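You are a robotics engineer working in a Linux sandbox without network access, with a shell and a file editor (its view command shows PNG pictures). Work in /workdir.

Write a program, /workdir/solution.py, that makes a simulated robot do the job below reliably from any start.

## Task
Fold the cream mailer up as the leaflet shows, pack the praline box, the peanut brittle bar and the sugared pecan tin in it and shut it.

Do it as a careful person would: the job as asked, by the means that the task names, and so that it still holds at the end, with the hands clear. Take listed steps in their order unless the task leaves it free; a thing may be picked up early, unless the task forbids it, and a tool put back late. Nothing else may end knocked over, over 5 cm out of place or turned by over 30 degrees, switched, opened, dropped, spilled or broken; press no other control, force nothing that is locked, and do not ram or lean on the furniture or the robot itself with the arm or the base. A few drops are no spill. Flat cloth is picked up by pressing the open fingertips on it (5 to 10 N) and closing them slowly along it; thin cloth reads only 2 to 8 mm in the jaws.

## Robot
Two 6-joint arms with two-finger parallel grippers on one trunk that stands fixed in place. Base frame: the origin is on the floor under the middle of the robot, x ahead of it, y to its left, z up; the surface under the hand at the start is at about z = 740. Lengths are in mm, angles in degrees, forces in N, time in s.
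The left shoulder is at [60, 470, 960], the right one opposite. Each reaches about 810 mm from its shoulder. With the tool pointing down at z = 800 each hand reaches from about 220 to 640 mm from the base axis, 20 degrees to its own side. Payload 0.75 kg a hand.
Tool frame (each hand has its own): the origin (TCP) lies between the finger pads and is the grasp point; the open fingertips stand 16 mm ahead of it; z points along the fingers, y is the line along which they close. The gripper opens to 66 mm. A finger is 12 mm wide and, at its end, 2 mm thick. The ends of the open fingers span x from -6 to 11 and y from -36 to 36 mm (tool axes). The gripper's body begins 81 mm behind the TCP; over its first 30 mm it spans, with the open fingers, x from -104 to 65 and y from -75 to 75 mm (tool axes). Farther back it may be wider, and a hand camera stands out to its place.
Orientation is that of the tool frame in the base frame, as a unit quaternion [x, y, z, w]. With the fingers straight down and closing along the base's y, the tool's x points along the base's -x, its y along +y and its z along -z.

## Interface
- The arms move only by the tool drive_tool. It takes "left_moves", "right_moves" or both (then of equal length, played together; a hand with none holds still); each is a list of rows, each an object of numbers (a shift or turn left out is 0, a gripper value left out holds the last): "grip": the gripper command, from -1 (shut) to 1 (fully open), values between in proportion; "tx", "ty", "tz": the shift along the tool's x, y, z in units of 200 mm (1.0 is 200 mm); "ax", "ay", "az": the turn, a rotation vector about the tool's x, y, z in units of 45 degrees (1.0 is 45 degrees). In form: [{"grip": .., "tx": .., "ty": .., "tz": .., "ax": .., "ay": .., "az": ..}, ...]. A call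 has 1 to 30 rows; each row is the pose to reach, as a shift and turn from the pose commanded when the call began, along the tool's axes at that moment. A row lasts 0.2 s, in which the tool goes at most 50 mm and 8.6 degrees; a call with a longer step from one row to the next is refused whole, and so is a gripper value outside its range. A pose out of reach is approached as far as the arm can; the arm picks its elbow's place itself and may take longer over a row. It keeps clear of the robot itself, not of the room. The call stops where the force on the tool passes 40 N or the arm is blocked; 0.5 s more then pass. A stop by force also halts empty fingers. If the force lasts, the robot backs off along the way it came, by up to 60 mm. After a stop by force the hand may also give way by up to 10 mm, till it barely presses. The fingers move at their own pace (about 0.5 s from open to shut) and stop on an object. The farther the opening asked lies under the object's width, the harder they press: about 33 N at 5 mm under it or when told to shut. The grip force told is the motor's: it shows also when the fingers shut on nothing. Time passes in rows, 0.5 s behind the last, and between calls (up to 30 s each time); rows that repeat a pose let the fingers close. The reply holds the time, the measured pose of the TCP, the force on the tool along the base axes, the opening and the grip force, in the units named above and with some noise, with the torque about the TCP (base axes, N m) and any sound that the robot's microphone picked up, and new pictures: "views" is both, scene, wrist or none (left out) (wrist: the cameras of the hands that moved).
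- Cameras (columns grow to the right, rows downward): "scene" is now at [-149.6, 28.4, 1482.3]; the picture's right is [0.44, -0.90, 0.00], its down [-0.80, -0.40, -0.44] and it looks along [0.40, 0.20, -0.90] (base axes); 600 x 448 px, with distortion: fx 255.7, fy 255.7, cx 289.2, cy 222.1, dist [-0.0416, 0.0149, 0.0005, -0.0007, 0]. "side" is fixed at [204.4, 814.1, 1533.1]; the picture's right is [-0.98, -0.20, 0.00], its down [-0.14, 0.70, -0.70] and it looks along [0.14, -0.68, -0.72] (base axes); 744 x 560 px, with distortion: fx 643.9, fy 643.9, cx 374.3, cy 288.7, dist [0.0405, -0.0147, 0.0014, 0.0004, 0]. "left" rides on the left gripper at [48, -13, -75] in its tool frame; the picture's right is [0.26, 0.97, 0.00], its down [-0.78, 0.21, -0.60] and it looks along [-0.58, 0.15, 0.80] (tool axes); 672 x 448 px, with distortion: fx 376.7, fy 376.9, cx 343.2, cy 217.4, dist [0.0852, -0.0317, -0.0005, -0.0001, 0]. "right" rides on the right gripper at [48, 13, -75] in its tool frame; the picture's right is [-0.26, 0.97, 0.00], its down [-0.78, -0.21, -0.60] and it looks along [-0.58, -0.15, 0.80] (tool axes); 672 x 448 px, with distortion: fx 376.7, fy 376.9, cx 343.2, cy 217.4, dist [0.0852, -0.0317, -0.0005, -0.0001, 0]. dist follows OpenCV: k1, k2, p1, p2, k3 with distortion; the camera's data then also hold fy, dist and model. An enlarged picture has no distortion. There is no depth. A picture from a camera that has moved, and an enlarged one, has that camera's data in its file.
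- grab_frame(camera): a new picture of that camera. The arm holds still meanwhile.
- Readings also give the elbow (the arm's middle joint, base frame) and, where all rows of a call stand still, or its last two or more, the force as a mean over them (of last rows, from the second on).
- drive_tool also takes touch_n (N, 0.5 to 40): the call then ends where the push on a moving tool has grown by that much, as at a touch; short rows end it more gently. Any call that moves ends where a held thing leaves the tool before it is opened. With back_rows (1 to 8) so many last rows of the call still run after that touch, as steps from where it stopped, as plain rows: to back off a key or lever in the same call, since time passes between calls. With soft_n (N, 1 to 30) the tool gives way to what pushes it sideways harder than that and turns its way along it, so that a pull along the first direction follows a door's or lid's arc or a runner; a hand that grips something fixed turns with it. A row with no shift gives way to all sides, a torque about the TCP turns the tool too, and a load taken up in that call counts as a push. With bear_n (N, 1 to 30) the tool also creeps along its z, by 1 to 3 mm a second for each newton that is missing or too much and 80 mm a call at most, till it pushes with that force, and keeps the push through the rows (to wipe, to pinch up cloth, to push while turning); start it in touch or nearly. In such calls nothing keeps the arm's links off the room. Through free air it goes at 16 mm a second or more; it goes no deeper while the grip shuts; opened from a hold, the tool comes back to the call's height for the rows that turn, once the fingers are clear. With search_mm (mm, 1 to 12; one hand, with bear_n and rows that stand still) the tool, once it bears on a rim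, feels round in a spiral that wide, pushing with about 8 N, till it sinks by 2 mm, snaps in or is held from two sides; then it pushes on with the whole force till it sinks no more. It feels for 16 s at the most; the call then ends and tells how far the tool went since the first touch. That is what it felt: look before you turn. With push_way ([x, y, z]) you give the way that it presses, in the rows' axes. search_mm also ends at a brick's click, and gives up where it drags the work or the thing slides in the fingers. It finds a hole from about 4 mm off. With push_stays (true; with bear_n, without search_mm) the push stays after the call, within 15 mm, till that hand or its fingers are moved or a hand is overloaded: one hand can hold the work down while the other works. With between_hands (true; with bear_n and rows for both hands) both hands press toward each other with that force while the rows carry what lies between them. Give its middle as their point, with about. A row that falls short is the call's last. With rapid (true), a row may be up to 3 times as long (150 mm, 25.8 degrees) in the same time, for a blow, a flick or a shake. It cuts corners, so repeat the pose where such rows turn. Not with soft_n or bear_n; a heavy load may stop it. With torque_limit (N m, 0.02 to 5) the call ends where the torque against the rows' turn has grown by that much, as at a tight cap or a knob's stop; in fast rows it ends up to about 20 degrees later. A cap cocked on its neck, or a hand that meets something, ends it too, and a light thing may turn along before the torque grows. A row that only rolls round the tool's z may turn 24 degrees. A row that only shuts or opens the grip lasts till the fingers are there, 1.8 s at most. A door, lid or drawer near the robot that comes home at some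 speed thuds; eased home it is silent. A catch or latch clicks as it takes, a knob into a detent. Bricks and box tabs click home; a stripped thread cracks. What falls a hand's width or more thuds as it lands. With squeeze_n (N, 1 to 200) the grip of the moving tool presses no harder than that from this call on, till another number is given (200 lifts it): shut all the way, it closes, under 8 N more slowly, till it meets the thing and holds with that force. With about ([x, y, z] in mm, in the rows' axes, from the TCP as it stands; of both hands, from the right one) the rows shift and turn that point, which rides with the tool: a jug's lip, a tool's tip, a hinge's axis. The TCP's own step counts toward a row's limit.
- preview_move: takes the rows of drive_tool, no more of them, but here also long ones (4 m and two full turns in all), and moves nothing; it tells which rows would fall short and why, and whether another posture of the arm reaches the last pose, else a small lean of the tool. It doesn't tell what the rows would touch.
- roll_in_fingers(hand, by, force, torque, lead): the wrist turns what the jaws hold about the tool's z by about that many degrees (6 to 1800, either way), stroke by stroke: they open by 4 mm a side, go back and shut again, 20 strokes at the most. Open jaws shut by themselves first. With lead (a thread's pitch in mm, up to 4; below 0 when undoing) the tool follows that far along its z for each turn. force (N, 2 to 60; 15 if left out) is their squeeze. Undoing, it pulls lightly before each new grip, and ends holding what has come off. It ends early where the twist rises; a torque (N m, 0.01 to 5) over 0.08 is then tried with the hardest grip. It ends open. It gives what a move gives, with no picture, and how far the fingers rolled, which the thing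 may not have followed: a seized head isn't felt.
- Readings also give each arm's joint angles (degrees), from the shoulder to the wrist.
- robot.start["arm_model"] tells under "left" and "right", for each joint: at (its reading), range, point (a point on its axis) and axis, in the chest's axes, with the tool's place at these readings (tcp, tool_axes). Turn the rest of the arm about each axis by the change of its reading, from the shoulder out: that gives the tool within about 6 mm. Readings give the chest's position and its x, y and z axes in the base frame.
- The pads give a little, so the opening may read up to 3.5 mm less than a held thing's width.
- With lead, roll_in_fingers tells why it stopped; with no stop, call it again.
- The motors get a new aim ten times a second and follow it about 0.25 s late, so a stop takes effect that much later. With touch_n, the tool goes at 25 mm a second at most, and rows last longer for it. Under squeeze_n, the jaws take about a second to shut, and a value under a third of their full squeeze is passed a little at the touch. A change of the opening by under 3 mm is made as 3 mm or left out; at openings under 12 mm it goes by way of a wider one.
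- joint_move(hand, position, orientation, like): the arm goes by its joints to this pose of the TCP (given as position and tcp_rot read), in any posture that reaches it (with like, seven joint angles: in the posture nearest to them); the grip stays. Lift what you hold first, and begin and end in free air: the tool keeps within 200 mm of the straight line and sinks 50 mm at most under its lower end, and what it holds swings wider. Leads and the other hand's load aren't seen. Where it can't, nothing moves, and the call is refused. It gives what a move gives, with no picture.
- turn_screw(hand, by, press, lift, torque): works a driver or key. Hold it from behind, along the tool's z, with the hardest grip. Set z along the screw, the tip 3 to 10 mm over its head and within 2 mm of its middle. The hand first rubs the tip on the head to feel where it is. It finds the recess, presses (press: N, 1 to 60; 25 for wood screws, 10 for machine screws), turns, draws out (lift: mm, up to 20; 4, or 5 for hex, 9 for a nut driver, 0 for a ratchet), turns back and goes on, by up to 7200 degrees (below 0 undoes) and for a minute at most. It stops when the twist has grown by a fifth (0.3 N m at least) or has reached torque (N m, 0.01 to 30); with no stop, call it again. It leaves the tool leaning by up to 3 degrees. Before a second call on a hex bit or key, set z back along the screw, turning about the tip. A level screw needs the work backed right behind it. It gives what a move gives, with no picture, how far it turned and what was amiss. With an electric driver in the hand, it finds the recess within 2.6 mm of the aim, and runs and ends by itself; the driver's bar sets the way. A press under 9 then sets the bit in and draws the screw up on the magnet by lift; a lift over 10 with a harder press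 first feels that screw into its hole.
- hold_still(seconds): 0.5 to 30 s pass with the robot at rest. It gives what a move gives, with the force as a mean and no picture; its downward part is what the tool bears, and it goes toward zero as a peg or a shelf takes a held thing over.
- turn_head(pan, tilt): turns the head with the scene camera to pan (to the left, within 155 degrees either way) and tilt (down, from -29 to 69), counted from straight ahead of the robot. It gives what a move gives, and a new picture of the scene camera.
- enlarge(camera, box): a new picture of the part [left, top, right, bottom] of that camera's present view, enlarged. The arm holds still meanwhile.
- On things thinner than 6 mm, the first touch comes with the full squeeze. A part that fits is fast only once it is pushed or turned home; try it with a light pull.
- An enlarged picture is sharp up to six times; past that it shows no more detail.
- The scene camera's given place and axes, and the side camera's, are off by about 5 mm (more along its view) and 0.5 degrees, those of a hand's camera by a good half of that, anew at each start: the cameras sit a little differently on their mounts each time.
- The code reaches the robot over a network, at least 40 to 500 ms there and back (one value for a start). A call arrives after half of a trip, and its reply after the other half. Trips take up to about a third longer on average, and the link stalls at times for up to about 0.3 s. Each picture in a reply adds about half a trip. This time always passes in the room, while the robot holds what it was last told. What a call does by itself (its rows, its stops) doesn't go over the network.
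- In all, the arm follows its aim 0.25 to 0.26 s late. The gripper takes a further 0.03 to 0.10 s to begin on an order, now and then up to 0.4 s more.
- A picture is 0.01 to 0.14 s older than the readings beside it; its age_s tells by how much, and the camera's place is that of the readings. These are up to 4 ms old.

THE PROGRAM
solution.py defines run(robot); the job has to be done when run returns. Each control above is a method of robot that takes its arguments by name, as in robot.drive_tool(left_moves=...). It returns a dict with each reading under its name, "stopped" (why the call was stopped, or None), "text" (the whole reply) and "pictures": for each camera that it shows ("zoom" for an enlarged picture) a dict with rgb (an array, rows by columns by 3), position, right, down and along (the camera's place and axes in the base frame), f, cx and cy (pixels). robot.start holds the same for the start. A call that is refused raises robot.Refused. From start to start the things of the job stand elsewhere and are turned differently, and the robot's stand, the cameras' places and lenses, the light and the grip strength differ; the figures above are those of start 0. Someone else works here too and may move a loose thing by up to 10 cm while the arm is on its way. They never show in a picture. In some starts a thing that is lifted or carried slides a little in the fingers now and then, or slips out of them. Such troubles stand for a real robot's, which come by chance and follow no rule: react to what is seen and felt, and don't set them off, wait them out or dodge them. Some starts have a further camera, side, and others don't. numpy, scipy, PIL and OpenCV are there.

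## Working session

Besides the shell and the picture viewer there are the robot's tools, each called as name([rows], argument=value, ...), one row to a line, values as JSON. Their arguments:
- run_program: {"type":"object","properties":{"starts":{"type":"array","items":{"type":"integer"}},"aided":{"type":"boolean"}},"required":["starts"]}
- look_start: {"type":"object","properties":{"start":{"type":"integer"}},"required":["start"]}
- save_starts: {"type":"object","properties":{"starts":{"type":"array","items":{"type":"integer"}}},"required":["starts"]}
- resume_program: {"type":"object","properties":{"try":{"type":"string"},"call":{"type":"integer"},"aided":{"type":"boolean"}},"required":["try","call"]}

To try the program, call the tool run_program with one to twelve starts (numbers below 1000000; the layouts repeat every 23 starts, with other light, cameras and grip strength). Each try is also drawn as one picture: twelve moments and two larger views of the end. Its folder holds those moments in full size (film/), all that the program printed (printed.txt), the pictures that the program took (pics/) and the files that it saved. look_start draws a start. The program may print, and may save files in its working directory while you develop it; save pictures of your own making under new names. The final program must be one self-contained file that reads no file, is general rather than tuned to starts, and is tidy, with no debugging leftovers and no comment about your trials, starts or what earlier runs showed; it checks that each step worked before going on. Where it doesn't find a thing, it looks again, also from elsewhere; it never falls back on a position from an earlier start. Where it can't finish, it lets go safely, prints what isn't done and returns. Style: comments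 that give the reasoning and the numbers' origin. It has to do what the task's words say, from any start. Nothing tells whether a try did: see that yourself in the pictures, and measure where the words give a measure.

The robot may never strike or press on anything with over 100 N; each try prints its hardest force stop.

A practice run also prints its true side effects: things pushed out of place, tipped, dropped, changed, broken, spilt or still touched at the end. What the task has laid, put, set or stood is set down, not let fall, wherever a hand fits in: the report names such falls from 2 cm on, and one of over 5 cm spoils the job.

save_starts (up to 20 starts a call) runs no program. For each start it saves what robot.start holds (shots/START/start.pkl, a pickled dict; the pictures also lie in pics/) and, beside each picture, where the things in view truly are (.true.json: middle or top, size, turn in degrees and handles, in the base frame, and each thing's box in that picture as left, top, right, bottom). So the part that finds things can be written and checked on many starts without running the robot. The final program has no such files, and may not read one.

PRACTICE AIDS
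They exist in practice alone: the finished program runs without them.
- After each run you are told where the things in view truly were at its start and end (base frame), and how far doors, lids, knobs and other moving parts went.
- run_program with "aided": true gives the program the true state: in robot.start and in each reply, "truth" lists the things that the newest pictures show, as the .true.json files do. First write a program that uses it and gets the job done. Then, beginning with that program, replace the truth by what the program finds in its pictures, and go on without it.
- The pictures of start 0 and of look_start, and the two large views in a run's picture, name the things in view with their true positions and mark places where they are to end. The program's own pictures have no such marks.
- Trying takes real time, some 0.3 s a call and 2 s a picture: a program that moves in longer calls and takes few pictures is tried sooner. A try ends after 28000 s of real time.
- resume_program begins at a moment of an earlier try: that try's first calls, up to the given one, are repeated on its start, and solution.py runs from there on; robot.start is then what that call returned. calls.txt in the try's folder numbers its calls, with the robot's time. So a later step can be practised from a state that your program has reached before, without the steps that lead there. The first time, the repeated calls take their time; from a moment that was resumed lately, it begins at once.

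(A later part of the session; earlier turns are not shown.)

```bash
cd /workdir && cat src/c_vision.py
```

```text
# ------------------------------------------------------------------ pictures

TABLE = 740.0


class View:
    """A picture with its camera; `camera` (axes, place) replaces the one that was read."""

    def __init__(self, picture, camera=None):
        self.rgb = cv2.GaussianBlur(picture["rgb"].astype(np.float32), (0, 0), 0.8)
        self.size = np.array(self.rgb.shape[1::-1])
        self.f = np.array([picture["f"], picture.get("fy", picture["f"])])
        self.centre = np.array([picture["cx"], picture["cy"]]) - 0.5     # pixel centres at whole numbers
        self.dist = np.array(picture.get("dist", np.zeros(5)), float)
        self.camera = camera or camera_of(picture)
        red, green, blue = cv2.split(self.rgb)
        # Card is the brightest thing in view, and wood differs from it most in blue.
        self.light = (green + 2 * blue) / 3
        self.light /= max(np.percentile(self.light, 99), 120)
        # Shaded card differs from wood in redness only. One unit is a clear edge in either.
        self.tones = np.dstack([np.log(self.light + 0.1) / 0.15, (red - green) / (red + green + 20) / 0.05])
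        # The robot is dark and has no colour.
        dark = (red - blue < 0.3 * red + 3) & (abs(red - green) < 0.12 * red + 4) & (self.light < 0.4) | (red + green < 70)
        self.dark = cv2.morphologyEx(dark.astype(np.uint8), cv2.MORPH_OPEN, np.ones((4, 4)))
        self.ignore(self.dark)

    def ignore(self, mask):
        self.clear = np.float32(cv2.erode(1 - mask, np.ones((7, 7)), borderValue=0))

    def covered(self, *bodies):
        """The mask of convex bodies, each given by points."""
        mask = np.zeros_like(self.dark)
        for points in bodies:
            cv2.fillConvexPoly(mask, cv2.convexHull(np.int32(self.pixels(points))), 1)
        return mask

    def pixels(self, P, camera=None):
        R, origin = camera or self.camera
        c = (P - origin) @ R
        depth = np.maximum(c[..., 2], 1)
        x, y = np.clip(c[..., 0] / depth, -1.6, 1.6), np.clip(c[..., 1] / depth, -1.6, 1.6)
        k1, k2, p1, p2, _ = self.dist
        r = x * x + y * y
        k = 1 + r * (k1 + k2 * np.minimum(r, 1.5))
        return np.stack([x * k + 2 * p1 * x * y + p2 * (r + 2 * x * x),
                         y * k + 2 * p2 * x * y + p1 * (r + 2 * y * y)], -1) * self.f + self.centre

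    def sample(self, image, uv):
        uv = uv.astype(np.float32)
        return cv2.remap(np.asarray(image, np.float32), uv[..., 0], uv[..., 1], cv2.INTER_LINEAR)


def camera_of(picture):
    R = np.c_[picture["right"], picture["down"], picture["along"]]
    return Rotation.from_matrix(R).as_matrix(), np.array(picture["position"], float)


def nudged(camera, x):
    """The camera after a turn x[:3] and a shift x[3:6] in its own axes."""
    return camera[0] @ rot(x[:3]), camera[1] + camera[0] @ x[3:6]


class Plan:
    """A grid of square cells on a level plane; rows run along the base's x, columns along its y."""

    def __init__(self, low, high, cell, z=TABLE):
        self.low, self.cell = np.array(low[:2], float), cell
        x, y = np.meshgrid(np.arange(low[0], high[0], cell), np.arange(low[1], high[1], cell), indexing="ij")
        self.points = np.stack([x, y, np.full_like(x, z)], -1).astype(float)

    def seen(self, view, image):
        return view.sample(image, view.pixels(self.points))

    def filled(self, *polygons):
        mask = np.zeros(self.points.shape[:2], np.uint8)
        for polygon in polygons:
            cv2.fillPoly(mask, [np.int32(16 * (polygon[:, 1::-1] - self.low[::-1]) / self.cell)], 1, shift=4)
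        return mask

    def match(self, score, shape, yaws, band):
        """Best place and yaw for shape(yaw): score high within it and low in a band round it."""
        half = int(max(abs(np.vstack(shape(yaw))[:, :2]).max() for yaw in yaws) / self.cell + band / self.cell) + 1
        stamp = Plan(-half * self.cell * np.ones(2), (half + 0.5) * self.cell * np.ones(2), self.cell)
        score = cv2.copyMakeBorder(score, *[half] * 4, cv2.BORDER_CONSTANT)
        best = (-np.inf,)
        for yaw in yaws:
            inner = stamp.filled(*shape(yaw))
            outer = cv2.distanceTransform(1 - inner, cv2.DIST_L2, 3) * self.cell < band
            ring = outer - inner.astype(np.float32)
            fit = cv2.matchTemplate(score, np.float32(inner / inner.sum() - ring / ring.sum()) / 2, cv2.TM_CCORR)
            if fit.max() > best[0]:
                best = (fit.max(), self.points.reshape(-1, 3)[fit.argmax()], yaw)
        return best


def align(view, outline, spread, reaches, x=None):
    """Fits parameters, known to `spread`, so that a model's edges fall on the picture's.

    outline(x) gives the edges that show at x: a function from parameters to their pixels, their
    outward normals and the sign of their step in brightness (0 if unknown). Each edge point is
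    drawn to the steps within `reach` pixels along its normal, the nearer the stronger.
    Gives the parameters, their covariance and the number of edge points found and sought.
    """
    spread = np.array(spread, float)
    x = np.zeros(len(spread)) if x is None else np.array(x, float)
    for reach in reaches:
        pixels, normals, signs = outline(x)
        uv = pixels(x)
        if len(uv) < 4:
            return x, np.diag(spread ** 2), 0, 0
        J = np.stack([((pixels(x + d / 100) - uv) * normals).sum(1) * 100 for d in np.diag(spread)], 1)
        t = np.arange(-reach, reach + 0.1, 0.5)
        steps, clear = edge_steps(view, uv, normals, signs, t)
        change = np.zeros(len(x))
        for width in reach * np.array([0.5, 0.4, 0.3, 0.25, 0.25, 0.25]):
            pull = steps * np.exp(-0.5 * ((t - (J @ change)[:, None]) / width) ** 2)
            total = pull.sum(1) + 1e-9
            found = total / (total + 0.5)
            # Neighbouring points err alike, so each counts as if good to a few pixels only.
            weight = found / width ** 2
            knowledge = J.T @ (J * weight[:, None]) + np.eye(len(x))
            change = np.linalg.solve(knowledge, J.T @ (weight * (pull @ t) / total) - x / spread)
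        x = x + change * spread
    return x, np.linalg.inv(knowledge) * np.outer(spread, spread), found.sum(), clear[:, len(t) // 2].sum()


def edge_steps(view, uv, normals, signs, t):
    """How sharp a step there is at the offsets t from each point, and where the view is clear."""
    line = uv[:, None] + normals[:, None] * t[:, None]
    inner, outer = line - normals[:, None], line + normals[:, None]
    # A bright card's edge falls by over 0.1 in two pixels, wood grain and creases by under 0.04.
    signed = ((view.sample(view.light, inner) - view.sample(view.light, outer)) * signs[:, None] - 0.03) / 0.1
    either = np.linalg.norm(view.sample(view.tones, inner) - view.sample(view.tones, outer), axis=2) - 0.4
    clear = view.sample(view.clear, line) > 0.9
    return np.maximum(np.where(signs[:, None], signed, either), 0) ** 2 * clear, clear


# ------------------------------------------------------------------ seeing the mailer

def make_rim():
    """Points along all panels' outlines: panel, place, outward way, and the crease they lie on."""
    rim = []
    for index, (name, (_, _, _, outline)) in enumerate(PANELS.items()):
        turning = np.sign(cv2.contourArea(np.float32(outline), True))
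        for a, b in zip(outline, np.roll(outline, -1, 0)):
            length = np.linalg.norm(b - a)
            for u in (np.arange(round(length / 7)) + 0.5) / max(round(length / 7), 1):
                p, out = a + u * (b - a), turning * np.array([b[1] - a[1], a[0] - b[0]]) / length
                beyond = panel_at(p + 0.6 * out)
                rim.append((index, *p, *out, -1 if beyond < 0 else max(index, beyond)))
    rim = np.array(rim)
    return rim[:, 0].astype(int), rim[:, 1:3], rim[:, 3:5], rim[:, 5].astype(int)


FLAT = Plan((-260, -140), (260, 280), 0.5)
PANEL_MAP = np.max([(i + 1) * FLAT.filled(panel[3]) for i, panel in enumerate(PANELS.values())], 0).astype(int) - 1


def panel_at(p):
    i = np.clip(np.round((p[..., :2] - FLAT.low) / FLAT.cell).astype(int), 0, np.array(PANEL_MAP.shape) - 1)
    return PANEL_MAP[i[..., 0], i[..., 1]]


RIM = make_rim()


def stacked(box):
    frames = box.frames()
    return np.array([frames[name][0] for name in PANELS]), np.array([frames[name][1] for name in PANELS])


def card_hit(R, t, eye, P):
    """How far in front of the points P the rays from the eye first meet card (-inf: never), and which."""
    start = np.einsum("ki,kij->kj", eye - t, R)[:, None]
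    ray = (P - eye) @ R
    share = (CARD / 2 - start[..., 2]) / np.where(abs(ray[..., 2]) < 1e-6, 1e-6, ray[..., 2])
    hit = (panel_at(np.clip(start + share[..., None] * ray, -999, 999)) == np.arange(len(R))[:, None]) & (share > 0)
    ahead = np.where(hit, 1 - share, -np.inf)
    return ahead.max(0) * np.linalg.norm(P - eye, axis=1), ahead.argmax(0)


def faces(box, R, t, eye):
    """Whether each panel shows its inner face, and how bright it is beside level card."""
    inner = ((eye - t) * R[:, :, 2]).sum(1) > CARD / 2
    # The light is overhead, so the bent tuck flap shades all that is under it.
    shade = np.interp(np.where(inner, 1, -1) * R[:, 2, 2], (-0.1, 0.05, 0.4, 0.8), (0.2, 0.5, 0.75, 1))
    return inner, shade * np.where(inner, np.interp(box.angles["tuck"] + box.angles["lid"], (20, 50, 90), (1, 0.45, 0.2)), 1)


def visible_rim(view, box, camera):
    """Points on the edges of the faces that a camera sees.

    Gives their panels, their places on the flat blank, their outward normals in the picture
    and the sign of their step in brightness.
    """
    (R, t), eye = stacked(box), camera[1]
    inner, shade = faces(box, R, t, eye)
    open_rim = abs(np.array([0, *box.angles.values(), 90]))[RIM[3]] > 25
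    index, flat, out, crease = (part[open_rim] for part in RIM)
    A, local = R[index], np.c_[flat, CARD * inner[index]]
    P = np.einsum("nij,nj->ni", A, local) + t[index]
    outward = np.einsum("nij,nj->ni", A[:, :, :2], out)
    along = np.cross(A[:, :, 2], outward)
    across = np.cross(along, P - eye)
    across *= (np.sign((across * outward).sum(1)) / np.linalg.norm(across, axis=1))[:, None]
    uv = view.pixels(P, camera)
    normals = (view.pixels(P + along, camera) - uv)[:, ::-1] * [1, -1]
    normals *= (np.sign((normals * (view.pixels(P + across, camera) - uv)).sum(1)) / (np.linalg.norm(normals, axis=1) + 1e-9))[:, None]
    gap, behind = card_hit(R, t, eye, P + 4 * across)
    backed, bright, raised = gap > -np.inf, shade[index] > 0.7, P[:, 2] > TABLE + 8
    cut = (crease < 0) & raised & ((outward * (eye - P)).sum(1) > 0)
    # Beside a cut edge that shows, the clearer step is on the side of the brighter card.
    local[cut & ~bright, 2] = CARD - local[cut & ~bright, 2]
    contrast = np.log(shade[index] / np.where(backed & ~(cut & bright), shade[behind], 0.4))   # wood, cut edge
    keep = ((card_hit(R, t, eye, P - 2 * outward)[0] < 0.5) & ((uv > -30) & (uv < view.size + 30)).all(1)
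            & (cut | ~backed | (abs(contrast) > 0.2)) & (raised | bright))      # a wall's foot is lost in its shadow
    signs = np.sign(contrast) * (abs(contrast) > 0.45) * bright
    return index[keep], local[keep], normals[keep], signs[keep]


def placed(box, index, local):
    R, t = stacked(box)
    return np.einsum("nij,nj->ni", R[index], local) + t[index]


def mailer_outline(view, model):
    """For align(); model(x) gives the mailer and the camera."""

    def outline(x):
        index, local, normals, signs = visible_rim(view, *model(x))

        def pixels(x):
            box, camera = model(x)
            # The last parameter is the blur by which a bright thing looks bigger.
            return view.pixels(placed(box, index, local), camera) + x[-1] * signs[:, None] * normals

        return pixels, normals, signs

    return outline


def evidence(view, box):
    """The edges of this mailer that the picture shows, and those that it should show."""
    index, local, normals, signs = visible_rim(view, box, view.camera)
    uv = view.pixels(placed(box, index, local))
    steps, clear = edge_steps(view, uv, normals, signs, np.arange(-3, 3.1))
    # Points that fall together in the picture count once.
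    weight = clear.all(1) / np.exp(-(abs(uv[:, None] - uv) ** 2).sum(2) / 32).sum(1)
    return np.array([weight @ np.minimum(steps.max(1), 1), weight.sum()])


class Judge:
    """Rates how well a mailer explains a picture, by its edges and by its faces."""

    SHADES = np.linspace(0.1, 1, 10)

    def __init__(self, view, leaflet):
        self.view = view
        tones, use = view.tones[::2, ::2], view.clear[::2, ::2].copy()
        if leaflet is not None:      # it is as white as card
            use *= 1 - view.covered(np.c_[leaflet, np.full(len(leaflet), TABLE)])[::2, ::2]
        wood = np.median(tones[use > 0], axis=0)
        card = np.median(tones[view.light[::2, ::2] >= np.percentile(view.light, 98), 1])
        # Faces that look down are lit by the wood, and take on its colour.
        models = [wood] + [(np.log(shade + 0.1) / 0.15, np.interp(shade, (0.2, 0.4), ((card + wood[1]) / 2, card))) for shade in self.SHADES]
        misfits = np.array([np.minimum((((tones - model) / (2.5, 1.2)) ** 2).sum(2) / 4, 1) for model in models])
        self.gains = ((misfits[0] - misfits) * use).reshape(len(models), -1)

    def __call__(self, box):
        (R, t), eye = stacked(box), self.view.camera[1]
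        drawn = np.zeros(self.view.dark[::2, ::2].shape, np.uint8)
        corners = [np.c_[panel[3], np.full(len(panel[3]), CARD / 2)] @ A.T + p for panel, A, p in zip(PANELS.values(), R, t)]
        for points, shade in sorted(zip(corners, faces(box, R, t, eye)[1]), key=lambda face: -np.linalg.norm(face[0].mean(0) - eye)):
            cv2.fillPoly(drawn, [np.int32(8 * self.view.pixels(points))], 1 + int(abs(self.SHADES - shade).argmin()), shift=4)
        # A tuck flap bent that far under a raised lid would look like the lid, but it would spring back.
        impossible = box.angles["tuck"] > 85 and box.angles["lid"] < 50
        # About 0.9 of true edge points are found, and 0.2 of false ones. One counts as 200 pixels of a face.
        return evidence(self.view, box) @ [1, -0.55] + self.gains[drawn.ravel(), np.arange(drawn.size)].sum() / 50 - 50 * impossible


def search_place(view, box, reach, step):
    """The mailer, shifted by up to `reach` and turned to where its edges fit the picture best."""
    index, local, normals, _ = visible_rim(view, box, view.camera)
    points, facing = (placed(box, index, local) - box.origin)[::2], np.degrees(np.arctan2(normals[::2, 1], normals[::2, 0]))
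    slopes = [cv2.Sobel(view.tones, -1, *order) / 4 for order in ((1, 0), (0, 1))]
    maps = []
    for a in range(0, 180, 15):
        edges = np.clip(np.linalg.norm(cos(a) * slopes[0] + sin(a) * slopes[1], axis=2) - 0.4
                        - np.linalg.norm(cos(a) * slopes[1] - sin(a) * slopes[0], axis=2), 0, 1) * view.clear
        maps.append(cv2.blur(cv2.dilate(edges, np.ones((3, 3))), (step, step)) + 0.4 * (1 - view.clear))
    maps = np.array(maps)
    shifts = np.array([(x, y, 0) for x in range(-reach, reach + 1, step) for y in range(-reach, reach + 1, step)])
    best = (-np.inf,)
    for turn in np.arange(-reach, reach + 1, step * 1.5) / 3:
        uv = np.clip(view.pixels(box.origin + shifts[:, None] + points @ rot_z(turn).T).round(), 0, view.size - 1).astype(int)
        fit = maps[np.round((facing - turn) / 15).astype(int) % 12, uv[..., 1], uv[..., 0]].mean(1)
        if fit.max() > best[0]:
            best = (fit.max(), shifts[fit.argmax()], turn)
    return box.moved(*best[1:])


def search_angles(judge, box, likely):
    """Tries each of these creases through its whole range; on equal evidence the likely angle wins."""
    for name, angle in likely.items():
        # The lid stops on the front wall, the tuck flap on the wings.
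        tried = [box.angles[name], *range(-6, {"lid": 94, "tuck": 118}.get(name, 146), 3)]
        box = max((box.folded({name: a}, box.tipped) for a in tried),
                  key=lambda box: judge(box) - min(abs(box.angles[name] - angle) / 20, 1.5))
    return box


def refine(view, box, spreads, reaches):
    """Fits the place and the creases' angles, which are known to `spreads`."""
    names = [name for name in CREASES if spreads[name]]

    def model(x):
        angles = {name: box.angles[name] + change for name, change in zip(names, x[3:])}
        return box.folded(angles, box.tipped).moved(x[:2], x[2]), view.camera

    return model(align(view, mailer_outline(view, model), [5, 5, 2, *map(spreads.get, names), 0.3], reaches)[0])[0]


def track(judge, before, expected, spreads, tippings):
    """The mailer as the picture shows it, and the share of its edges that are found.

    It is sought near its last place with only the expected creases changed; where that
    leaves edges unexplained, with all broken creases changed, and then with any, farther away.
    """
    view, found = judge.view, []
    loose = {name: expected.get(name, before.angles[name]) for name in CREASES if spreads[name]}
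    broken = {name: angle for name, angle in loose.items() if angle or name in expected}
    ways = [{name: before.angles[name] + u * (a - before.angles[name]) for name, a in expected.items()}
            for u in np.linspace(0, 1, 11 if expected else 1)]
    for reach, step, likely in ((10, 2, expected), (10, 2, broken), (120, 6, loose)):
        guesses = [before.folded(angles, tipped) for tipped in tippings for angles in ways[::10]]
        box = max((refine(view, search_place(view, box, reach, step), spreads, (6, 4)) for box in guesses), key=judge)
        box = max([box] + [box.folded(angles, box.tipped) for angles in ways], key=judge)
        found.append(refine(view, search_angles(judge, box, likely), spreads, (6, 4, 3)))
        box = max(found, key=judge)
        seen, sought = evidence(view, box)
        if seen > (0.85 if likely is expected else 0.72) * sought:
            break
    return box, seen / max(sought, 45)


def card_score(view):
    """Near 1 on card, near -1 on wood, 0 where the robot is in the way."""
    return np.clip((view.light - 0.72) / 0.1, -1, 1) * (1 - view.dark)


def find_blank(view):
    """The flat blank, wherever it lies, and the share of its outline that is seen there."""
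    plan = Plan((150, -560), (760, 560), 4)
    shape = lambda yaw: [panel[3] @ rot_z(yaw)[:2, :2].T for panel in PANELS.values()]
    _, origin, yaw = plan.match(plan.seen(view, card_score(view)), shape, range(-180, 180, 3), 20)
    model = lambda x: (Mailer(origin + [x[0], x[1], 0], rot_z(yaw + x[2])), view.camera)
    x, _, found, sought = align(view, mailer_outline(view, model), [8, 8, 4, 0.5], (12, 6, 4))
    return model(x)[0], found / max(sought, 100)


# ------------------------------------------------------------------ seeing the other things

ITEM_HEIGHT = 16.0
# Length, width, and the wrapper's range of hue and least saturation. The table's hue is 20 to 33.
ITEMS = {"praline box": (95, 50, (-85, 13), 0.1),
         "peanut brittle bar": (100, 40, (37, 66), 0.36),
         "sugared pecan tin": (53, 53, (72, 185), 0.14)}


def item_outline(name, yaw=0):
    length, width = ITEMS[name][:2]
    if length == width:
        a = np.arange(0, 360, 15)
        return np.c_[cos(a), sin(a)] * width / 2
    return np.array([[1, 1], [-1, 1], [-1, -1], [1, -1]]) * [length / 2, width / 2] @ rot_z(yaw)[:2, :2].T


def colour_score(view, hues, saturation):
    hue, strength, _ = cv2.split(cv2.cvtColor(view.rgb / 255, cv2.COLOR_RGB2HSV))
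    within = np.ptp(hues) / 2 - abs(wrap(hue - np.mean(hues)))
    return np.clip(np.minimum(within / 3, (strength - saturation) / 0.05), -1, 1) * (1 - view.dark)


def find_item(view, name, low, high, z=TABLE):
    """Middle of the item's foot, its yaw, and how well it fits (1 at best); it stands at height z."""
    score, middle = colour_score(view, *ITEMS[name][2:]), z + ITEM_HEIGHT / 2
    round_one = ITEMS[name][0] == ITEMS[name][1]
    plan = Plan(low, high, 3, middle)
    _, centre, yaw = plan.match(plan.seen(view, score), lambda yaw: [item_outline(name, yaw)],
                                [0] if round_one else range(0, 180, 10), 10)
    eye, rough = view.camera[1], centre[:2]

    def shape(yaw):
        """The outlines of top and foot, as the camera sees them on the plane through the middle."""
        rays = item_outline(name, yaw) + rough - eye[:2]
        both = np.vstack([rays * (eye[2] - middle) / (eye[2] - height) for height in (z, z + ITEM_HEIGHT)])
        return [cv2.convexHull(np.float32(both + eye[:2] - rough))[:, 0]]

    plan = Plan(centre - 80, centre + 80, 1, middle)
    fit, centre, yaw = plan.match(plan.seen(view, score), shape, [0] if round_one else yaw + np.arange(-12, 13, 1.5), 6)
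    return np.r_[centre[:2], z], yaw, fit


def coloured(view, name, points):
    """Whether the picture shows the item's wrapper at these points."""
    return view.sample(colour_score(view, *ITEMS[name][2:]), view.pixels(points)) > 0


def hull_of(plan, mask):
    """The convex outline of the mask's biggest patch, in the base frame."""
    count, labels, stats, _ = cv2.connectedComponentsWithStats(mask)
    if count < 2:
        return None
    cells = np.argwhere(labels == 1 + stats[1:, cv2.CC_STAT_AREA].argmax())
    return cv2.convexHull(np.float32(cells * plan.cell + plan.low))[:, 0].astype(float)


def depth_in(polygon, points):
    """How far inside a convex polygon each point lies; below 0 outside."""
    sides = np.roll(polygon, -1, 0) - polygon
    inward = sides[:, ::-1] * [-1, 1] / np.linalg.norm(sides, axis=1)[:, None]
    inward *= np.sign(cv2.contourArea(np.float32(polygon), True))
    return (np.asarray(points)[..., :2] @ inward.T - (polygon * inward).sum(1)).min(-1)


def blank_shape(box):
    return [box.origin[:2] + panel[3] @ box.R[:2, :2].T for panel in PANELS.values()]


def find_table(view, blank):
    """Outlines of the table top, as far as it is seen, and of the part that the leaflet hides."""
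    plan = Plan((150, -700), (900, 700), 2)
    opened = lambda mask, size: cv2.morphologyEx(np.uint8(mask), cv2.MORPH_OPEN, np.ones((size, size)))
    on_blank = cv2.dilate(plan.filled(*blank_shape(blank)), np.ones((5, 5)))
    wood, red = plan.seen(view, colour_score(view, (8, 42), 0.15)) > 0, plan.seen(view, view.rgb[..., 0])
    wood &= (red > 0.55 * np.median(red[wood])) & (on_blank == 0)       # the table's front face is darker
    white = plan.seen(view, np.minimum(view.light - 0.6, -colour_score(view, (0, 360), 0.33))) > 0
    leaflet = cv2.morphologyEx(np.uint8(white & (on_blank == 0) & (plan.points[..., 0] > 500)), cv2.MORPH_CLOSE, np.ones((5, 5)))
    table = hull_of(plan, opened(cv2.morphologyEx(np.uint8(wood), cv2.MORPH_CLOSE, np.ones((5, 5))), 9))
    return table, hull_of(plan, opened(leaflet, 4))


# ------------------------------------------------------------------ where the hands truly are

def finger_edges():
    """Points on the open fingers' outline as a hand camera sees it, and their ways (tool axes).

    The lines are fitted to the hand cameras' pictures; d is the distance behind the tip.
    """
    points, ways = [], []
    for s in (-1, 1):
        for d in range(2, 34, 2):
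            points += [(-4.9 - 0.34 * d, s * (33 + 0.09 * d), -d), (5.1 + 0.21 * d, s * (33.6 + 0.43 * d), -d)]
            ways += [(0.34 * s, -0.09, s), (0.21 * s, 0.43, -s)]
        points += [(x, s * 33, 0) for x in np.linspace(-3.5, 3.5, 8)]
        ways += [(s, 0, 0)] * 8
    return np.array(points), np.array(ways)


def find_mount(view):
    """The hand camera's axes and place from the fingertips; view.camera holds their first guess."""
    points, ways = finger_edges()
    view.light = np.minimum(view.rgb[..., 0] / 180, 0.6)       # wood and card count alike here
    view.ignore(0 * view.dark)

    def outline(x):
        camera = nudged(view.camera, x)
        way = view.pixels(points + ways, camera) - view.pixels(points, camera)
        normals = way[:, ::-1] * [1, -1] / np.linalg.norm(way, axis=1)[:, None]
        return lambda x: view.pixels(points, nudged(view.camera, x)), normals, -np.ones(len(points))

    x, _, found, _ = align(view, outline, [0.2, 0.2, 0.2, 2.5, 2.5, 4], (40, 24, 12, 6, 4))
    return nudged(view.camera, x), found / len(points)
```

```bash
cd /workdir && cat src/d_eyes.py; sed -n 1,200p src/e_place.py
```

```text
def leaning(side, out, back):
    """Direction, in the mailer's frame, of fingers whose wrist leans to their own side and toward the lid."""
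    return unit([-side * np.tan(np.radians(out)), -np.tan(np.radians(back)), -1])


WORK_YAW = -90      # the mailer is worked with its lid away from the robot
PARKING = np.array([270, 480, 960])     # the left hand's place out of the scene camera's way
# Lean outward, lean back and the hand camera's bearing (0 ahead, 90 inward), like those of the work.
LOOKS = ((5, 0, -90), (0, -15, -45), (10, -20, 0), (25, 5, 0), (25, 0, 90), (50, 10, 80),
         (60, 0, 100), (15, 15, 150), (35, 5, 165))


class Eyes(Rig):
    """Looks at things, and learns where the cameras and the hands truly are."""

    def __init__(self, robot):
        super().__init__(robot)
        self.scene_error = np.zeros(6)
        self.mount = {}
        self.box = None
        self.broken = set()     # creases that have been bent
        self.locked = {}        # creases that can no longer move, and their angles
        self.items = {}         # place and yaw of the sweets on the table
        self.packed = []
        self.table = self.leaflet = None        # their outlines

    def parked(self, hand):
        return np.linalg.norm(self.arm[hand].aim[0] - PARKING * [1, -SIDE[hand], 1]) < 40

    def park(self, hand):
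        if not self.parked(hand):
            self.jump(hand, PARKING * [1, -SIDE[hand], 1], axes(-Z, Y))

    def face_table(self):
        self.scene = View(self.call("turn_head", pan=0, tilt=55)["pictures"]["scene"])

    def enlarged(self, points, margin=0):
        """A new, enlarged scene picture that holds these points."""
        uv = self.scene.pixels(np.array(points, float), nudged(self.scene.camera, self.scene_error))
        box = np.r_[np.maximum(uv.min(0) - margin, 0), np.minimum(uv.max(0) + margin, self.scene.size - 1)]
        picture = self.call("enlarge", camera="scene", box=[int(v) for v in box])["pictures"]["zoom"]
        return View(picture, nudged(camera_of(picture), self.scene_error))

    def overview(self):
        return self.enlarged([(x, y, TABLE) for x in (190, 850) for y in (-600, 600)])

    def look_flat(self):
        """Finds the flat blank, first roughly on the whole table and then from close."""
        for _ in range(3):
            self.box, seen = find_blank(self.overview())
            if seen > 0.55:
                view = self.enlarged(np.c_[RIM[1], np.zeros(len(RIM[1]))] @ self.box.R.T + self.box.origin, 8)
                self.box, seen = find_blank(view)
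            if seen > 0.55:
                return view
            for hand in HANDS:
                self.park(hand)
        raise Trouble("the flat mailer is not to be seen")

    def look(self, expected=None):
        """Measures the mailer anew. `expected` gives the creases that were worked, and their likely angles."""
        expected = expected or {}
        view = self.enlarged([self.box.at(x, y, z) for x in (-235, 235) for y, z in ((-125, 0), (-125, 60), (260, 0), (130, 215))])
        arms = view.covered(*self.bodies("left"), *self.bodies("right"))
        hidden = cv2.dilate(arms, np.ones((15, 15))) & view.dark
        for name in self.packed:
            inside = view.covered(block((-80, 80), (-40, 40), (CARD, 55)) @ self.box.R.T + self.box.origin)
            hidden |= inside & cv2.morphologyEx(np.uint8(colour_score(view, *ITEMS[name][2:]) > 0.9), cv2.MORPH_OPEN, np.ones((3, 3)))
        view.ignore(hidden)
        # An unbroken crease stays flat. A broken one moves a little whenever the mailer is handled.
        self.broken |= {name for name, a in self.box.angles.items() if name in expected or abs(a) > 12}
        box = self.box.folded({name: 0 for name in CREASES if name not in self.broken}).folded(self.locked)
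        spreads = {name: 0 if name in self.locked else 8 if name in expected else 3 if a else 1.5 for name, a in box.angles.items()}
        can_tip = 10 < expected.get("back", box.angles["back"]) and box.angles["back"] < 60 and not self.locked
        box, seen = track(Judge(view, self.leaflet), box, expected, spreads, (False, True) if can_tip else (False,))
        if seen < 0.6:
            raise Trouble("the mailer is not to be made out")
        self.box = box
        return view

    def hand_view(self, hand, picture=None):
        """A new picture of the hand's camera, placed by the true fingertips."""
        picture = picture or self.call("grab_frame", camera=hand)["pictures"][hand]
        (p, R), mount = self.where(hand), self.mount[hand]
        return View(picture, (R @ mount[0], p + R @ mount[1]))

    def learn_mount(self, hand):
        for _ in range(3):
            picture = self.call("grab_frame", camera=hand)["pictures"][hand]
            (p, R), camera = self.arm[hand].read(self.reading), camera_of(picture)
            self.mount[hand], seen = find_mount(View(picture, (R.T @ camera[0], R.T @ (camera[1] - p))))
            if seen > 0.8:
                return
            # Black fingers show only against something bright.
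            self.jump(hand, self.box.origin + [0, -SIDE[hand] * 100, 150], axes(-Z, Y))
        raise Trouble(f"the {hand} camera does not show its fingers")

    def sightings(self, hand):
        """From several postures: the joints as read, and the fingertips' pose as the blank shows it."""
        s, mount, found = SIDE[hand], self.mount[hand], []
        target = np.array([380, 0, TABLE]) + np.clip(self.box.at(0, 45, 0) - [380, 0, TABLE], -60, 60)
        for out, back, turn in LOOKS:
            z, camera = rot_z(WORK_YAW) @ leaning(s, out, back), rot_z(s * turn) @ X
            R = axes(z, np.cross(z, camera), camera)
            # From 320 mm most of the blank fits the picture.
            p = target - R @ (320 * mount[0][:, 2] + mount[1])
            p[0], p[2] = min(p[0], 480), max(p[2], TABLE + 130)
            if joint_room(self.arm[hand].joints(p, R)) < 3:
                continue
            self.jump(hand, p, R)
            view, (p, R) = self.hand_view(hand), self.where(hand)

            def model(x):
                turned, moved = nudged((R, p), x)
                return self.box, (turned @ mount[0], moved + turned @ mount[1])

            x, spread, seen, sought = align(view, mailer_outline(view, model), [3, 3, 5, 12, 12, 12, 0.5],
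                                            (60, 40, 24, 12, 6, 4, 4))
            if seen > max(35, 0.75 * sought):
                found.append((hand, inverse(hand, *self.arm[hand].read(self.reading)), nudged((R, p), x), spread[:6, :6]))
        self.park(hand)
        return found

    def calibrate(self):
        """Finds each joint's zero and the scene camera's error, with the flat blank as the target."""
        for _ in range(3):
            before = self.box
            found = [sighting for hand in HANDS for sighting in self.sightings(hand)]
            view = self.look_flat()
            moved = np.linalg.norm(self.box.at(0, 200, 0) - before.at(0, 200, 0)) + np.linalg.norm(self.box.origin - before.origin)
            if moved < 4 and all(sum(s[0] == hand for s in found) >= 3 for hand in HANDS):
                break
        else:
            raise Trouble("the hand cameras do not show the blank well enough")

        def misfits(x):
            # The blank's own place is known only as well as the scene camera's.
            turn, out = rot_z(x[14]), [x / ([1, 1, 1, 2, 1.5, 4] * 2 + [8, 8, 1])]
            for hand, q, (seen_R, seen_p), spread in found:
                p, R = forward(hand, q + x[:12].reshape(2, 6)[HANDS.index(hand)])
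                seen_R, seen_p = turn @ seen_R, before.origin + [x[12], x[13], 0] + turn @ (seen_p - before.origin)
                misfit = np.r_[rotvec(seen_R.T @ R), seen_R.T @ (p - seen_p)]
                out.append(np.linalg.solve(np.linalg.cholesky(spread + np.diag([0.15] * 3 + [0.5] * 3) ** 2), misfit))
            return np.concatenate(out)

        x = least_squares(misfits, np.zeros(15), loss="soft_l1").x
        for hand, zero in zip(HANDS, x[:12].reshape(2, 6)):
            self.arm[hand].zero = zero
            self.arm[hand].shift = 1.2 * Z      # touches show the fingertips this much higher
        self.box = Mailer(before.origin + [x[12], x[13], 0], rot_z(x[14]) @ before.R)
        model = lambda x: (self.box, nudged(view.camera, x))
        self.scene_error = align(view, mailer_outline(view, model), [0.5, 0.5, 0.5, 4, 4, 7, 0.3], (40, 24, 12, 6, 4, 4))[0][:6]


STAND_FRONT, STAND_TOP = 180, 833       # the robot's own stand
# Under x = 365 the stand is in the hands' way, and over 395 the lid is out of their reach.
HOME = Mailer([376, 0, TABLE], rot_z(WORK_YAW))
ITEM_RANGE = ((170, -620), (760, 620))  # the part of the table that the hands reach
EASY = np.array([400, 350, TABLE])      # beside the work, in the middle of the left hand's reach
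# The way to a grasp, in the tool's axes. From its second point the item shows whole between the fingers.
APPROACH = np.array([(55, 0, -105), (45, 0, -60), (0, 0, -35), (0, 0, 0)])


def level(v):
    return unit(np.asarray(v, float) * [1, 1, 0])


def reaching(along, lean):
    """Fingers that lean back against `along` and close across it; the camera is under them."""
    return axes(sin(lean) * along - cos(lean) * Z, np.cross(Z, along), -along)


def pressing(hand, p):
    """Shut fingers that press at p; they lean the more, the farther they have to reach."""
    away = (p - shoulder(hand)) * [1, 1, 0]
    return reaching(unit(away), np.interp(np.linalg.norm(away), (430, 690), (0, 43)))


# Its foot and a grid on its top, from the fingertips in the tool's axes, and how far on that grid it reached.
Load = namedtuple("Load", "hand name offset grid end")


def item_gap(name, centre, yaw, points):
    return -depth_in(centre[:2] + item_outline(name, yaw), points).max()


class Hands(Eyes):
    """Basic moves. Points and axes given to way() are in the mailer's frame."""

    def way(self, p, R=None, width=None, push=(0, 0, 0), step=24):
        M = self.box.R
        return Way(self.box.at(*p), None if R is None else M @ R, width, M @ np.array(push, float), step)

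    def finger_way(self, p, R, width, other, **more):
        """The same for one finger's tip; the second finger lies toward `other` from it."""
        return self.way(p + R[:, 1] * np.sign(R[:, 1] @ other) * width / 2, R, width, **more)

    def stand_gap(self, p, R):
        """The room between a hand and the robot's stand, with the arms' bases (210 mm square) on it."""
        x, y, z = (HAND_BODY @ R.T + p).T
        return min(np.maximum(x - STAND_FRONT, z - STAND_TOP).min(), np.maximum(x - 165, abs(abs(y) - 470) - 105).min())

    def fits(self, hand, p, R):
        """Whether the arm reaches this pose, clear of its stand, the table and the leaflet."""
        body = HAND_BODY @ R.T + p
        return (joint_room(self.arm[hand].joints(p, R, loose=True)) > 3 and abs(inverse(hand, p, R)[5]) < 162
                and self.stand_gap(p, R) > 18 and body[:, 2].min() > TABLE + 22 and self.leaflet_gap(body) > 8)

    def leaflet_gap(self, points):
        return 999 if self.leaflet is None else -depth_in(self.leaflet, points).max()

    def mailer_gap(self, p, R):
        """The room between a hand at this pose and the mailer's edges."""
        edges = placed(self.box, RIM[0], np.c_[RIM[1], np.zeros(len(RIM[1]))])
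        return np.linalg.norm((np.vstack([HAND_BODY, FINGERS]) @ R.T + p)[:, None] - edges[::2], axis=2).min()

    def near(self, goal, slack):
        off = (*(self.box.origin - goal.origin)[:2], wrap(self.box.yaw - goal.yaw))
        return (np.abs(off) < slack * np.array([3.5, 10, 2.5])).all()

    def pause(self, seconds):
        self.call("hold_still", seconds=seconds)

    def feel_down(self, *hands, depths=(11, 4, 4, 4)):
        """Sinks till the fingers rest on something, which shows in their falling behind the aim."""
        for depth in depths:
            self.move_both({hand: [Way(self.arm[hand].aim[0] - depth * Z, step=3)] for hand in hands})
            hands = [hand for hand in hands if self.where(hand)[0][2] - self.arm[hand].aim[0][2] < 2]
            if not hands:
                return
        raise Trouble(f"the {hands[0]} hand feels nothing under it")

    def press(self, hand, force):
        self.feel_down(hand)
        self.move(hand, Way(self.where(hand)[0], push=-force * Z))

    def lift_off(self, height, *hands):
        """The push ends first, or the fingers would drag what they pressed."""
        places = {hand: self.where(hand)[0] for hand in hands}
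        self.move_both({hand: [Way(p + 2 * Z), Way(p + height * Z)] for hand, p in places.items()})


class Carrier(Hands):
    """Finds the sweets, picks them up and sets them down."""

    def find_items(self, view):
        found = {name: find_item(view, name, *ITEM_RANGE) for name in ITEMS if name not in self.packed}
        self.items = {name: (centre, yaw) for name, (centre, yaw, fit) in found.items() if fit > 0.5}

    def locate(self, name):
        """An item's place and yaw, from the scene camera or else from a hand's camera."""
        for hand in HANDS:
            self.park(hand)
        self.find_items(self.overview())
        for x, y in ((330, 330), (480, 250), (330, -330), (480, -250), (330, 60)):
            if name in self.items:
                break
            hand = "left" if y > 0 else "right"
            self.jump(hand, [x, y, TABLE + 280], reaching(level([x, y, 0] - shoulder(hand)), 0))
            centre, yaw, fit = find_item(self.hand_view(hand), name, *ITEM_RANGE)
            if fit > 0.5:
                self.items[name] = (centre, yaw)
            self.park(hand)
        if name not in self.items:
            raise Trouble(f"the {name} is not to be seen")
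        return self.items[name]

    def others_gap(self, name, points):
        return min([999] + [item_gap(other, *pose, points) for other, pose in self.items.items() if other != name])

    def grasp(self, hand, name, centre, yaw):
        """A pose that takes the item across its width, steep enough to go into the mailer; or None."""
        away = level(centre - shoulder(hand))
        turns = range(-140, 141, 20) if ITEMS[name][0] == ITEMS[name][1] else wrap(yaw - bearing(away) + np.array([0, 180]))
        for lean in (12, 2):
            for turn in sorted(turns, key=abs):
                R = reaching(rot_z(turn) @ away, lean)
                p = centre + (3 + 5 * sin(lean)) * Z
                if (self.others_gap(name, p + np.outer((-38, 38), R[:, 1])) > 10
                        and all(self.fits(hand, q, R) and not (self.locked and self.mailer_gap(q, R) < 15) for q in p + APPROACH @ R.T)):
                    return p, R
        return None

    def pull(self, hand, name, centre, yaw):
        """Slides an item that cannot be gripped where it lies by 80 mm, with a fingertip on it."""
        start, rim = centre + ITEM_HEIGHT * Z, placed(self.box, RIM[0], np.c_[RIM[1], np.zeros(len(RIM[1]))])
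        rim = rim[rim[:, 2] < TABLE + 20]

        def merit(way):
            path = [centre + distance * way for distance in (30, 55, 80)]
            room = min(min(self.others_gap(name, spot[:2] + item_outline(name, yaw)), item_gap(name, spot, yaw, rim)) for spot in path)
            on_table = depth_in(self.table, path[-1]) > 40 and self.leaflet_gap(path[-1]) > 50
            return (on_table, room > 5, bool(self.grasp(hand, name, path[-1], yaw)), -np.linalg.norm(path[-1] - EASY * [1, -SIDE[hand], 1]))

        way = max((rot_z(a) @ X for a in range(0, 360, 15)), key=merit)
        R, end = pressing(hand, start), pressing(hand, start + 80 * way)
        if not self.fits(hand, start, R):
            raise Trouble(f"the {name} lies out of reach")
        self.jump(hand, start + 70 * Z, R)
        self.move(hand, Way(start + 10 * Z, width=0), Way())
        self.press(hand, 4)
        self.move(hand, Way(self.where(hand)[0] + 80 * way, end, push=2 * way - 4 * Z, step=8))
        self.lift_off(60, hand)

    def take(self, name):
        """Picks the item up by 30 mm."""
        for _ in range(7):
            centre, yaw = self.locate(name)
            hand = "left" if centre[1] > 0 else "right"
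            pose = self.grasp(hand, name, centre, yaw)
            if not pose:
                self.pull(hand, name, centre, yaw)
            elif self.pick(hand, name, centre, yaw, *pose):
                return
        raise Trouble(f"the {name} does not come to lie where it can be taken")

    def pick(self, hand, name, centre, yaw, p, R):
        """Gives whether the item was still there."""
        above, near = p + APPROACH[:2] @ R.T
        self.jump(hand, above, R)
        self.move(hand, Way(near, width=66), squeeze_n=200)
        # The hand's camera is the more exact, and a second look shows whether someone is moving the item.
        first, (seen, turned, fit) = (find_item(self.hand_view(hand), name, centre - 120, centre + 120) for _ in range(2))
        turn = wrap(turned - yaw, 180) * (ITEMS[name][0] > ITEMS[name][1])
        if fit > 0.4 and np.linalg.norm(seen - centre) < 15 and np.linalg.norm(seen - first[0]) < 2.5 and abs(turn) < 10:
            p, R = p + seen - centre, rot_z(turn) @ R
            self.move(hand, Way(p + R @ APPROACH[2], R), Way(p, step=10))
            if self.where(hand)[0][2] < p[2] + 5 and self.grip(hand, name):
                return True
            self.move(hand, Way(self.where(hand)[0], width=66), Way(), Way(), Way(p + R @ APPROACH[2]), squeeze_n=200)
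        self.move(hand, Way(above))
        return False

    def grip(self, hand, name):
        """Closes on the item, notes how it sits in the fingers and lifts it. Sweets dent from 7 N on."""
        self.move(hand, Way(width=0), Way(), Way(), squeeze_n=5)
        (p, R), (length, width) = self.where(hand), ITEMS[name][:2]
        along, below = level(-R[:, 0]), (TABLE - p[2]) * Z
        ahead, across = np.meshgrid(np.arange(length / 2 + 25), np.linspace(5 - width / 2, width / 2 - 5, 15), indexing="ij")
        grid = (ahead[..., None] * along + across[..., None] * R[:, 1] + below + ITEM_HEIGHT * Z) @ R
        end = self.end_of(hand, name, grid)
        if not self.holds(hand, name) or abs(end - length / 2) > 14:
            return False
        self.carried = Load(hand, name, ((end - length / 2) * along + below) @ R, grid, end)
        self.move(hand, Way(p + 30 * Z, step=12))
        self.check_load()
        return True

    def end_of(self, hand, name, grid):
        """How far the held item reaches past the fingers. Glare and lettering hide up to two thirds of its width."""
        p, R = self.where(hand)
        share = np.convolve(coloured(self.hand_view(hand), name, p + grid @ R.T).mean(1), np.ones(3) / 3, "same")
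```

```bash
cd /workdir && sed -n 200,400p src/e_place.py
```

```text
        share = np.convolve(coloured(self.hand_view(hand), name, p + grid @ R.T).mean(1), np.ones(3) / 3, "same")
        return np.flatnonzero(share > 0.25).max(initial=0)

    def holds(self, hand, name):
        return abs(self.reading[hand + "_width"] - ITEMS[name][1] + 1) <= 5

    def check_load(self):
        if not self.holds(*self.carried[:2]):
            raise Trouble(f"the {self.carried.name} has slipped out of the {self.carried.hand} hand")

    def load_slid(self):
        hand, name, _, grid, end = self.carried
        return abs(self.end_of(hand, name, grid) - end) > 2

    def set_down(self, p):
        """Lowers the load till it stands (the fingers then at p) and opens just clear of it."""
        hand, name = self.carried[:2]
        self.move(hand, Way(p + 8 * Z, step=12), Way(p - 1.5 * Z, step=3), Way())
        self.carried = None
        self.move(hand, Way(self.where(hand)[0], width=ITEMS[name][1] + 5), Way(), Way(), squeeze_n=200)

    def set_on_table(self):
        hand, _, offset = self.carried[:3]
        p, R = self.arm[hand].aim
        p = np.r_[p[:2], TABLE - (R @ offset)[2]]
        self.set_down(p)
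        self.move(hand, Way(p, step=3))

    def put_down(self):
        """Gives up carrying: the load, if it is still there, is set on the table beside the mailer."""
        hand, name, offset = self.carried[:3]
        if self.holds(hand, name):
            p, R = self.where(hand)
            x, y, _ = self.box.local(p + R @ offset)
            if abs(x) < 170 and abs(y) < 80 and self.locked:
                self.move(hand, *[Way(self.box.at(x, y, 84) - R @ offset) for x in (x, SIDE[hand] * 210)])
            self.set_on_table()
        self.carried = None

    def stow(self, keep_clear):
        """Sets the load down on free table beside the work, turned so that it is easy to take again."""
        hand, name, offset = self.carried[:3]
        (p, R), easy = self.arm[hand].aim, EASY * [1, -SIDE[hand], 1]
        spots = sorted((easy + [x, y, 0] for x in range(-140, 201, 20) for y in range(-260, 261, 20)),
                       key=lambda spot: np.linalg.norm(spot - easy))
        # Roomy places first: beside the table's edge, the leaflet, the other sweets and the blank's way.
        for edge, leaflet, others, blank in ((70, 130, 80, 55), (55, 80, 66, 45)):
            for spot in spots:
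                if (depth_in(self.table, spot) < edge or self.leaflet_gap(spot) < leaflet or self.others_gap(name, spot) < others
                        or np.linalg.norm(keep_clear - spot[:2], axis=1).min() < blank + 20):
                    continue
                for turn in (0, 20, -20, 40, -40, 60, -60, 80, -80):
                    facing = rot_z(bearing(spot - shoulder(hand)) - bearing(p - shoulder(hand)) + turn) @ R
                    end, yaw = spot - facing @ offset, bearing(facing[:, 1]) + 90
                    way = [Way(end + 30 * Z, facing), Way(end), Way(end - 100 * facing[:, 2])]
                    if (item_gap(name, spot, yaw, keep_clear) > blank and self.fits(hand, end, facing)
                            and self.grasp(hand, name, spot, yaw) and self.arm[hand].reaches(*way)):
                        self.move(hand, way[0])
                        self.set_down(end)
                        self.move(hand, way[2])
                        return
        raise Trouble(f"there is no free place for the {name}")


class Placer(Carrier):
    """Moves the flat blank to where both hands can work it, and the sweets out of its way."""

    goal = None

    def survey(self):
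        view = self.overview()
        self.table, self.leaflet = find_table(view, self.box)
        if self.table is None:
            raise Trouble("the table is not to be seen")
        self.find_items(view)

    def clear(self, boxes):
        """Moves an item that lies within a finger's room (40 mm) of the blank at these poses, if any does."""
        keep_clear = np.vstack([box.origin[:2] + RIM[1][::2] @ box.R[:2, :2].T for box in boxes])
        for name, (centre, yaw) in self.items.items():
            if item_gap(name, centre, yaw, keep_clear) < 40:
                self.take(name)
                self.stow(keep_clear)
                return True
        return False

    def work_place(self):
        """As near HOME as the leaflet allows."""
        edge = np.argmax(depth_in(self.table, np.c_[np.arange(400), np.zeros(400)]) > 0)
        # A finger must not meet the table's edge just outside the blank's.
        wanted = HOME.origin[0] if edge < 254 else edge + 98
        best = (-np.inf,)
        for y in (0, -10, 10, -20, 20):
            for x in np.arange(wanted, 340, -1):
                box = Mailer([x, y, TABLE], HOME.R)
                if self.leaflet_gap(np.vstack(blank_shape(box))) > 5:
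                    best = max(best, (min(x, 370) - abs(y) / 9, box), key=lambda choice: choice[0])
                    break
        return best[1] if len(best) > 1 else box

    def route(self, goal):
        """Poses from here to the goal. The blank turns about its middle and keeps off the leaflet."""
        middle, turn = np.array([0, 45, 0]), wrap(goal.yaw - self.box.yaw)
        start, shift = self.box.at(*middle), goal.at(*middle) - self.box.at(*middle)
        count = int(max(abs(turn) / 3, np.linalg.norm(shift) / 8)) + 1
        boxes = [self.box]
        for u in np.arange(1, count + 1) / count:
            R = rot_z(self.box.yaw + u * turn)
            box = Mailer(start + u * shift - R @ middle, R)
            box.origin[0] -= max(5 - self.leaflet_gap(np.vstack(blank_shape(box))), 0)
            boxes.append(box)
        return boxes

    def drag(self, route):
        """Slides the blank along as much of the route as both hands, pressed on it, can follow.

        One hand cannot turn it: the table's friction acts out at the panels' corners.
        """
        spots = [(s * x, y, CARD) for s in (-1, 1) for x, y in ((65, 0), (125, 0), (190, 0), (65, 75), (60, 150), (65, -75), (30, 220))]

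        def poses(hand, spot):
            for box in route:
                p = box.at(*spot)
                R = pressing(hand, p)
                if not self.fits(hand, p, R) or depth_in(self.table, p) < 15 or -SIDE[hand] * p[1] < -190:
                    return
                yield p, R

        left, right = ([list(poses(hand, spot)) for spot in spots] for hand in HANDS)
        best = (1.0,)
        for a in left:
            for b in right:
                apart = [p[1] - q[1] > 80 and np.linalg.norm(p - q) > 150 for (p, _), (q, _) in zip(a, b)]
                count = (apart + [False]).index(False)
                if count and count - abs(np.linalg.norm(a[0][0] - b[0][0]) - 250) / 1000 > best[0]:
                    best = (count - abs(np.linalg.norm(a[0][0] - b[0][0]) - 250) / 1000, a[:count], b[:count])
        if len(best) == 1:
            raise Trouble("the hands find no place to press the blank")
        paths = dict(zip(HANDS, best[1:]))
        for hand, path in paths.items():
            self.jump(hand, path[0][0] + 90 * Z, path[0][1])
        self.move_both({hand: [Way(path[0][0] + 10 * Z, width=0)] for hand, path in paths.items()})
        self.feel_down(*HANDS)
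        ways = {}
        for hand, path in paths.items():
            off = self.where(hand)[0] - path[0][0]
            places = np.array([p + off for p, _ in path])
            # Card slides on the table at half the force that presses it.
            pulls = [3.5 * step / max(np.linalg.norm(step), 3) - 7 * Z for step in np.diff(places, axis=0)]
            ways[hand] = [Way(places[0], push=-7 * Z)] + [Way(p, R, push=pull) for p, (_, R), pull in zip(places[1:], path[1:], pulls)]
        self.move_both(ways)
        self.move_both({hand: [Way(2 * way[-1].p - self.where(hand)[0], push=way[-1].push, step=3)] for hand, way in ways.items()})
        self.lift_off(90, *HANDS)

    def place(self):
        for _ in range(14):
            for hand in HANDS:
                self.park(hand)
            self.look_flat()
            self.survey()
            goal = self.work_place()
            route = self.route(goal)
            if self.clear(route):
                continue
            if self.near(goal, 1):
                self.goal = goal
                return
            self.drag(route)
        raise Trouble("the blank does not get to its place")
```

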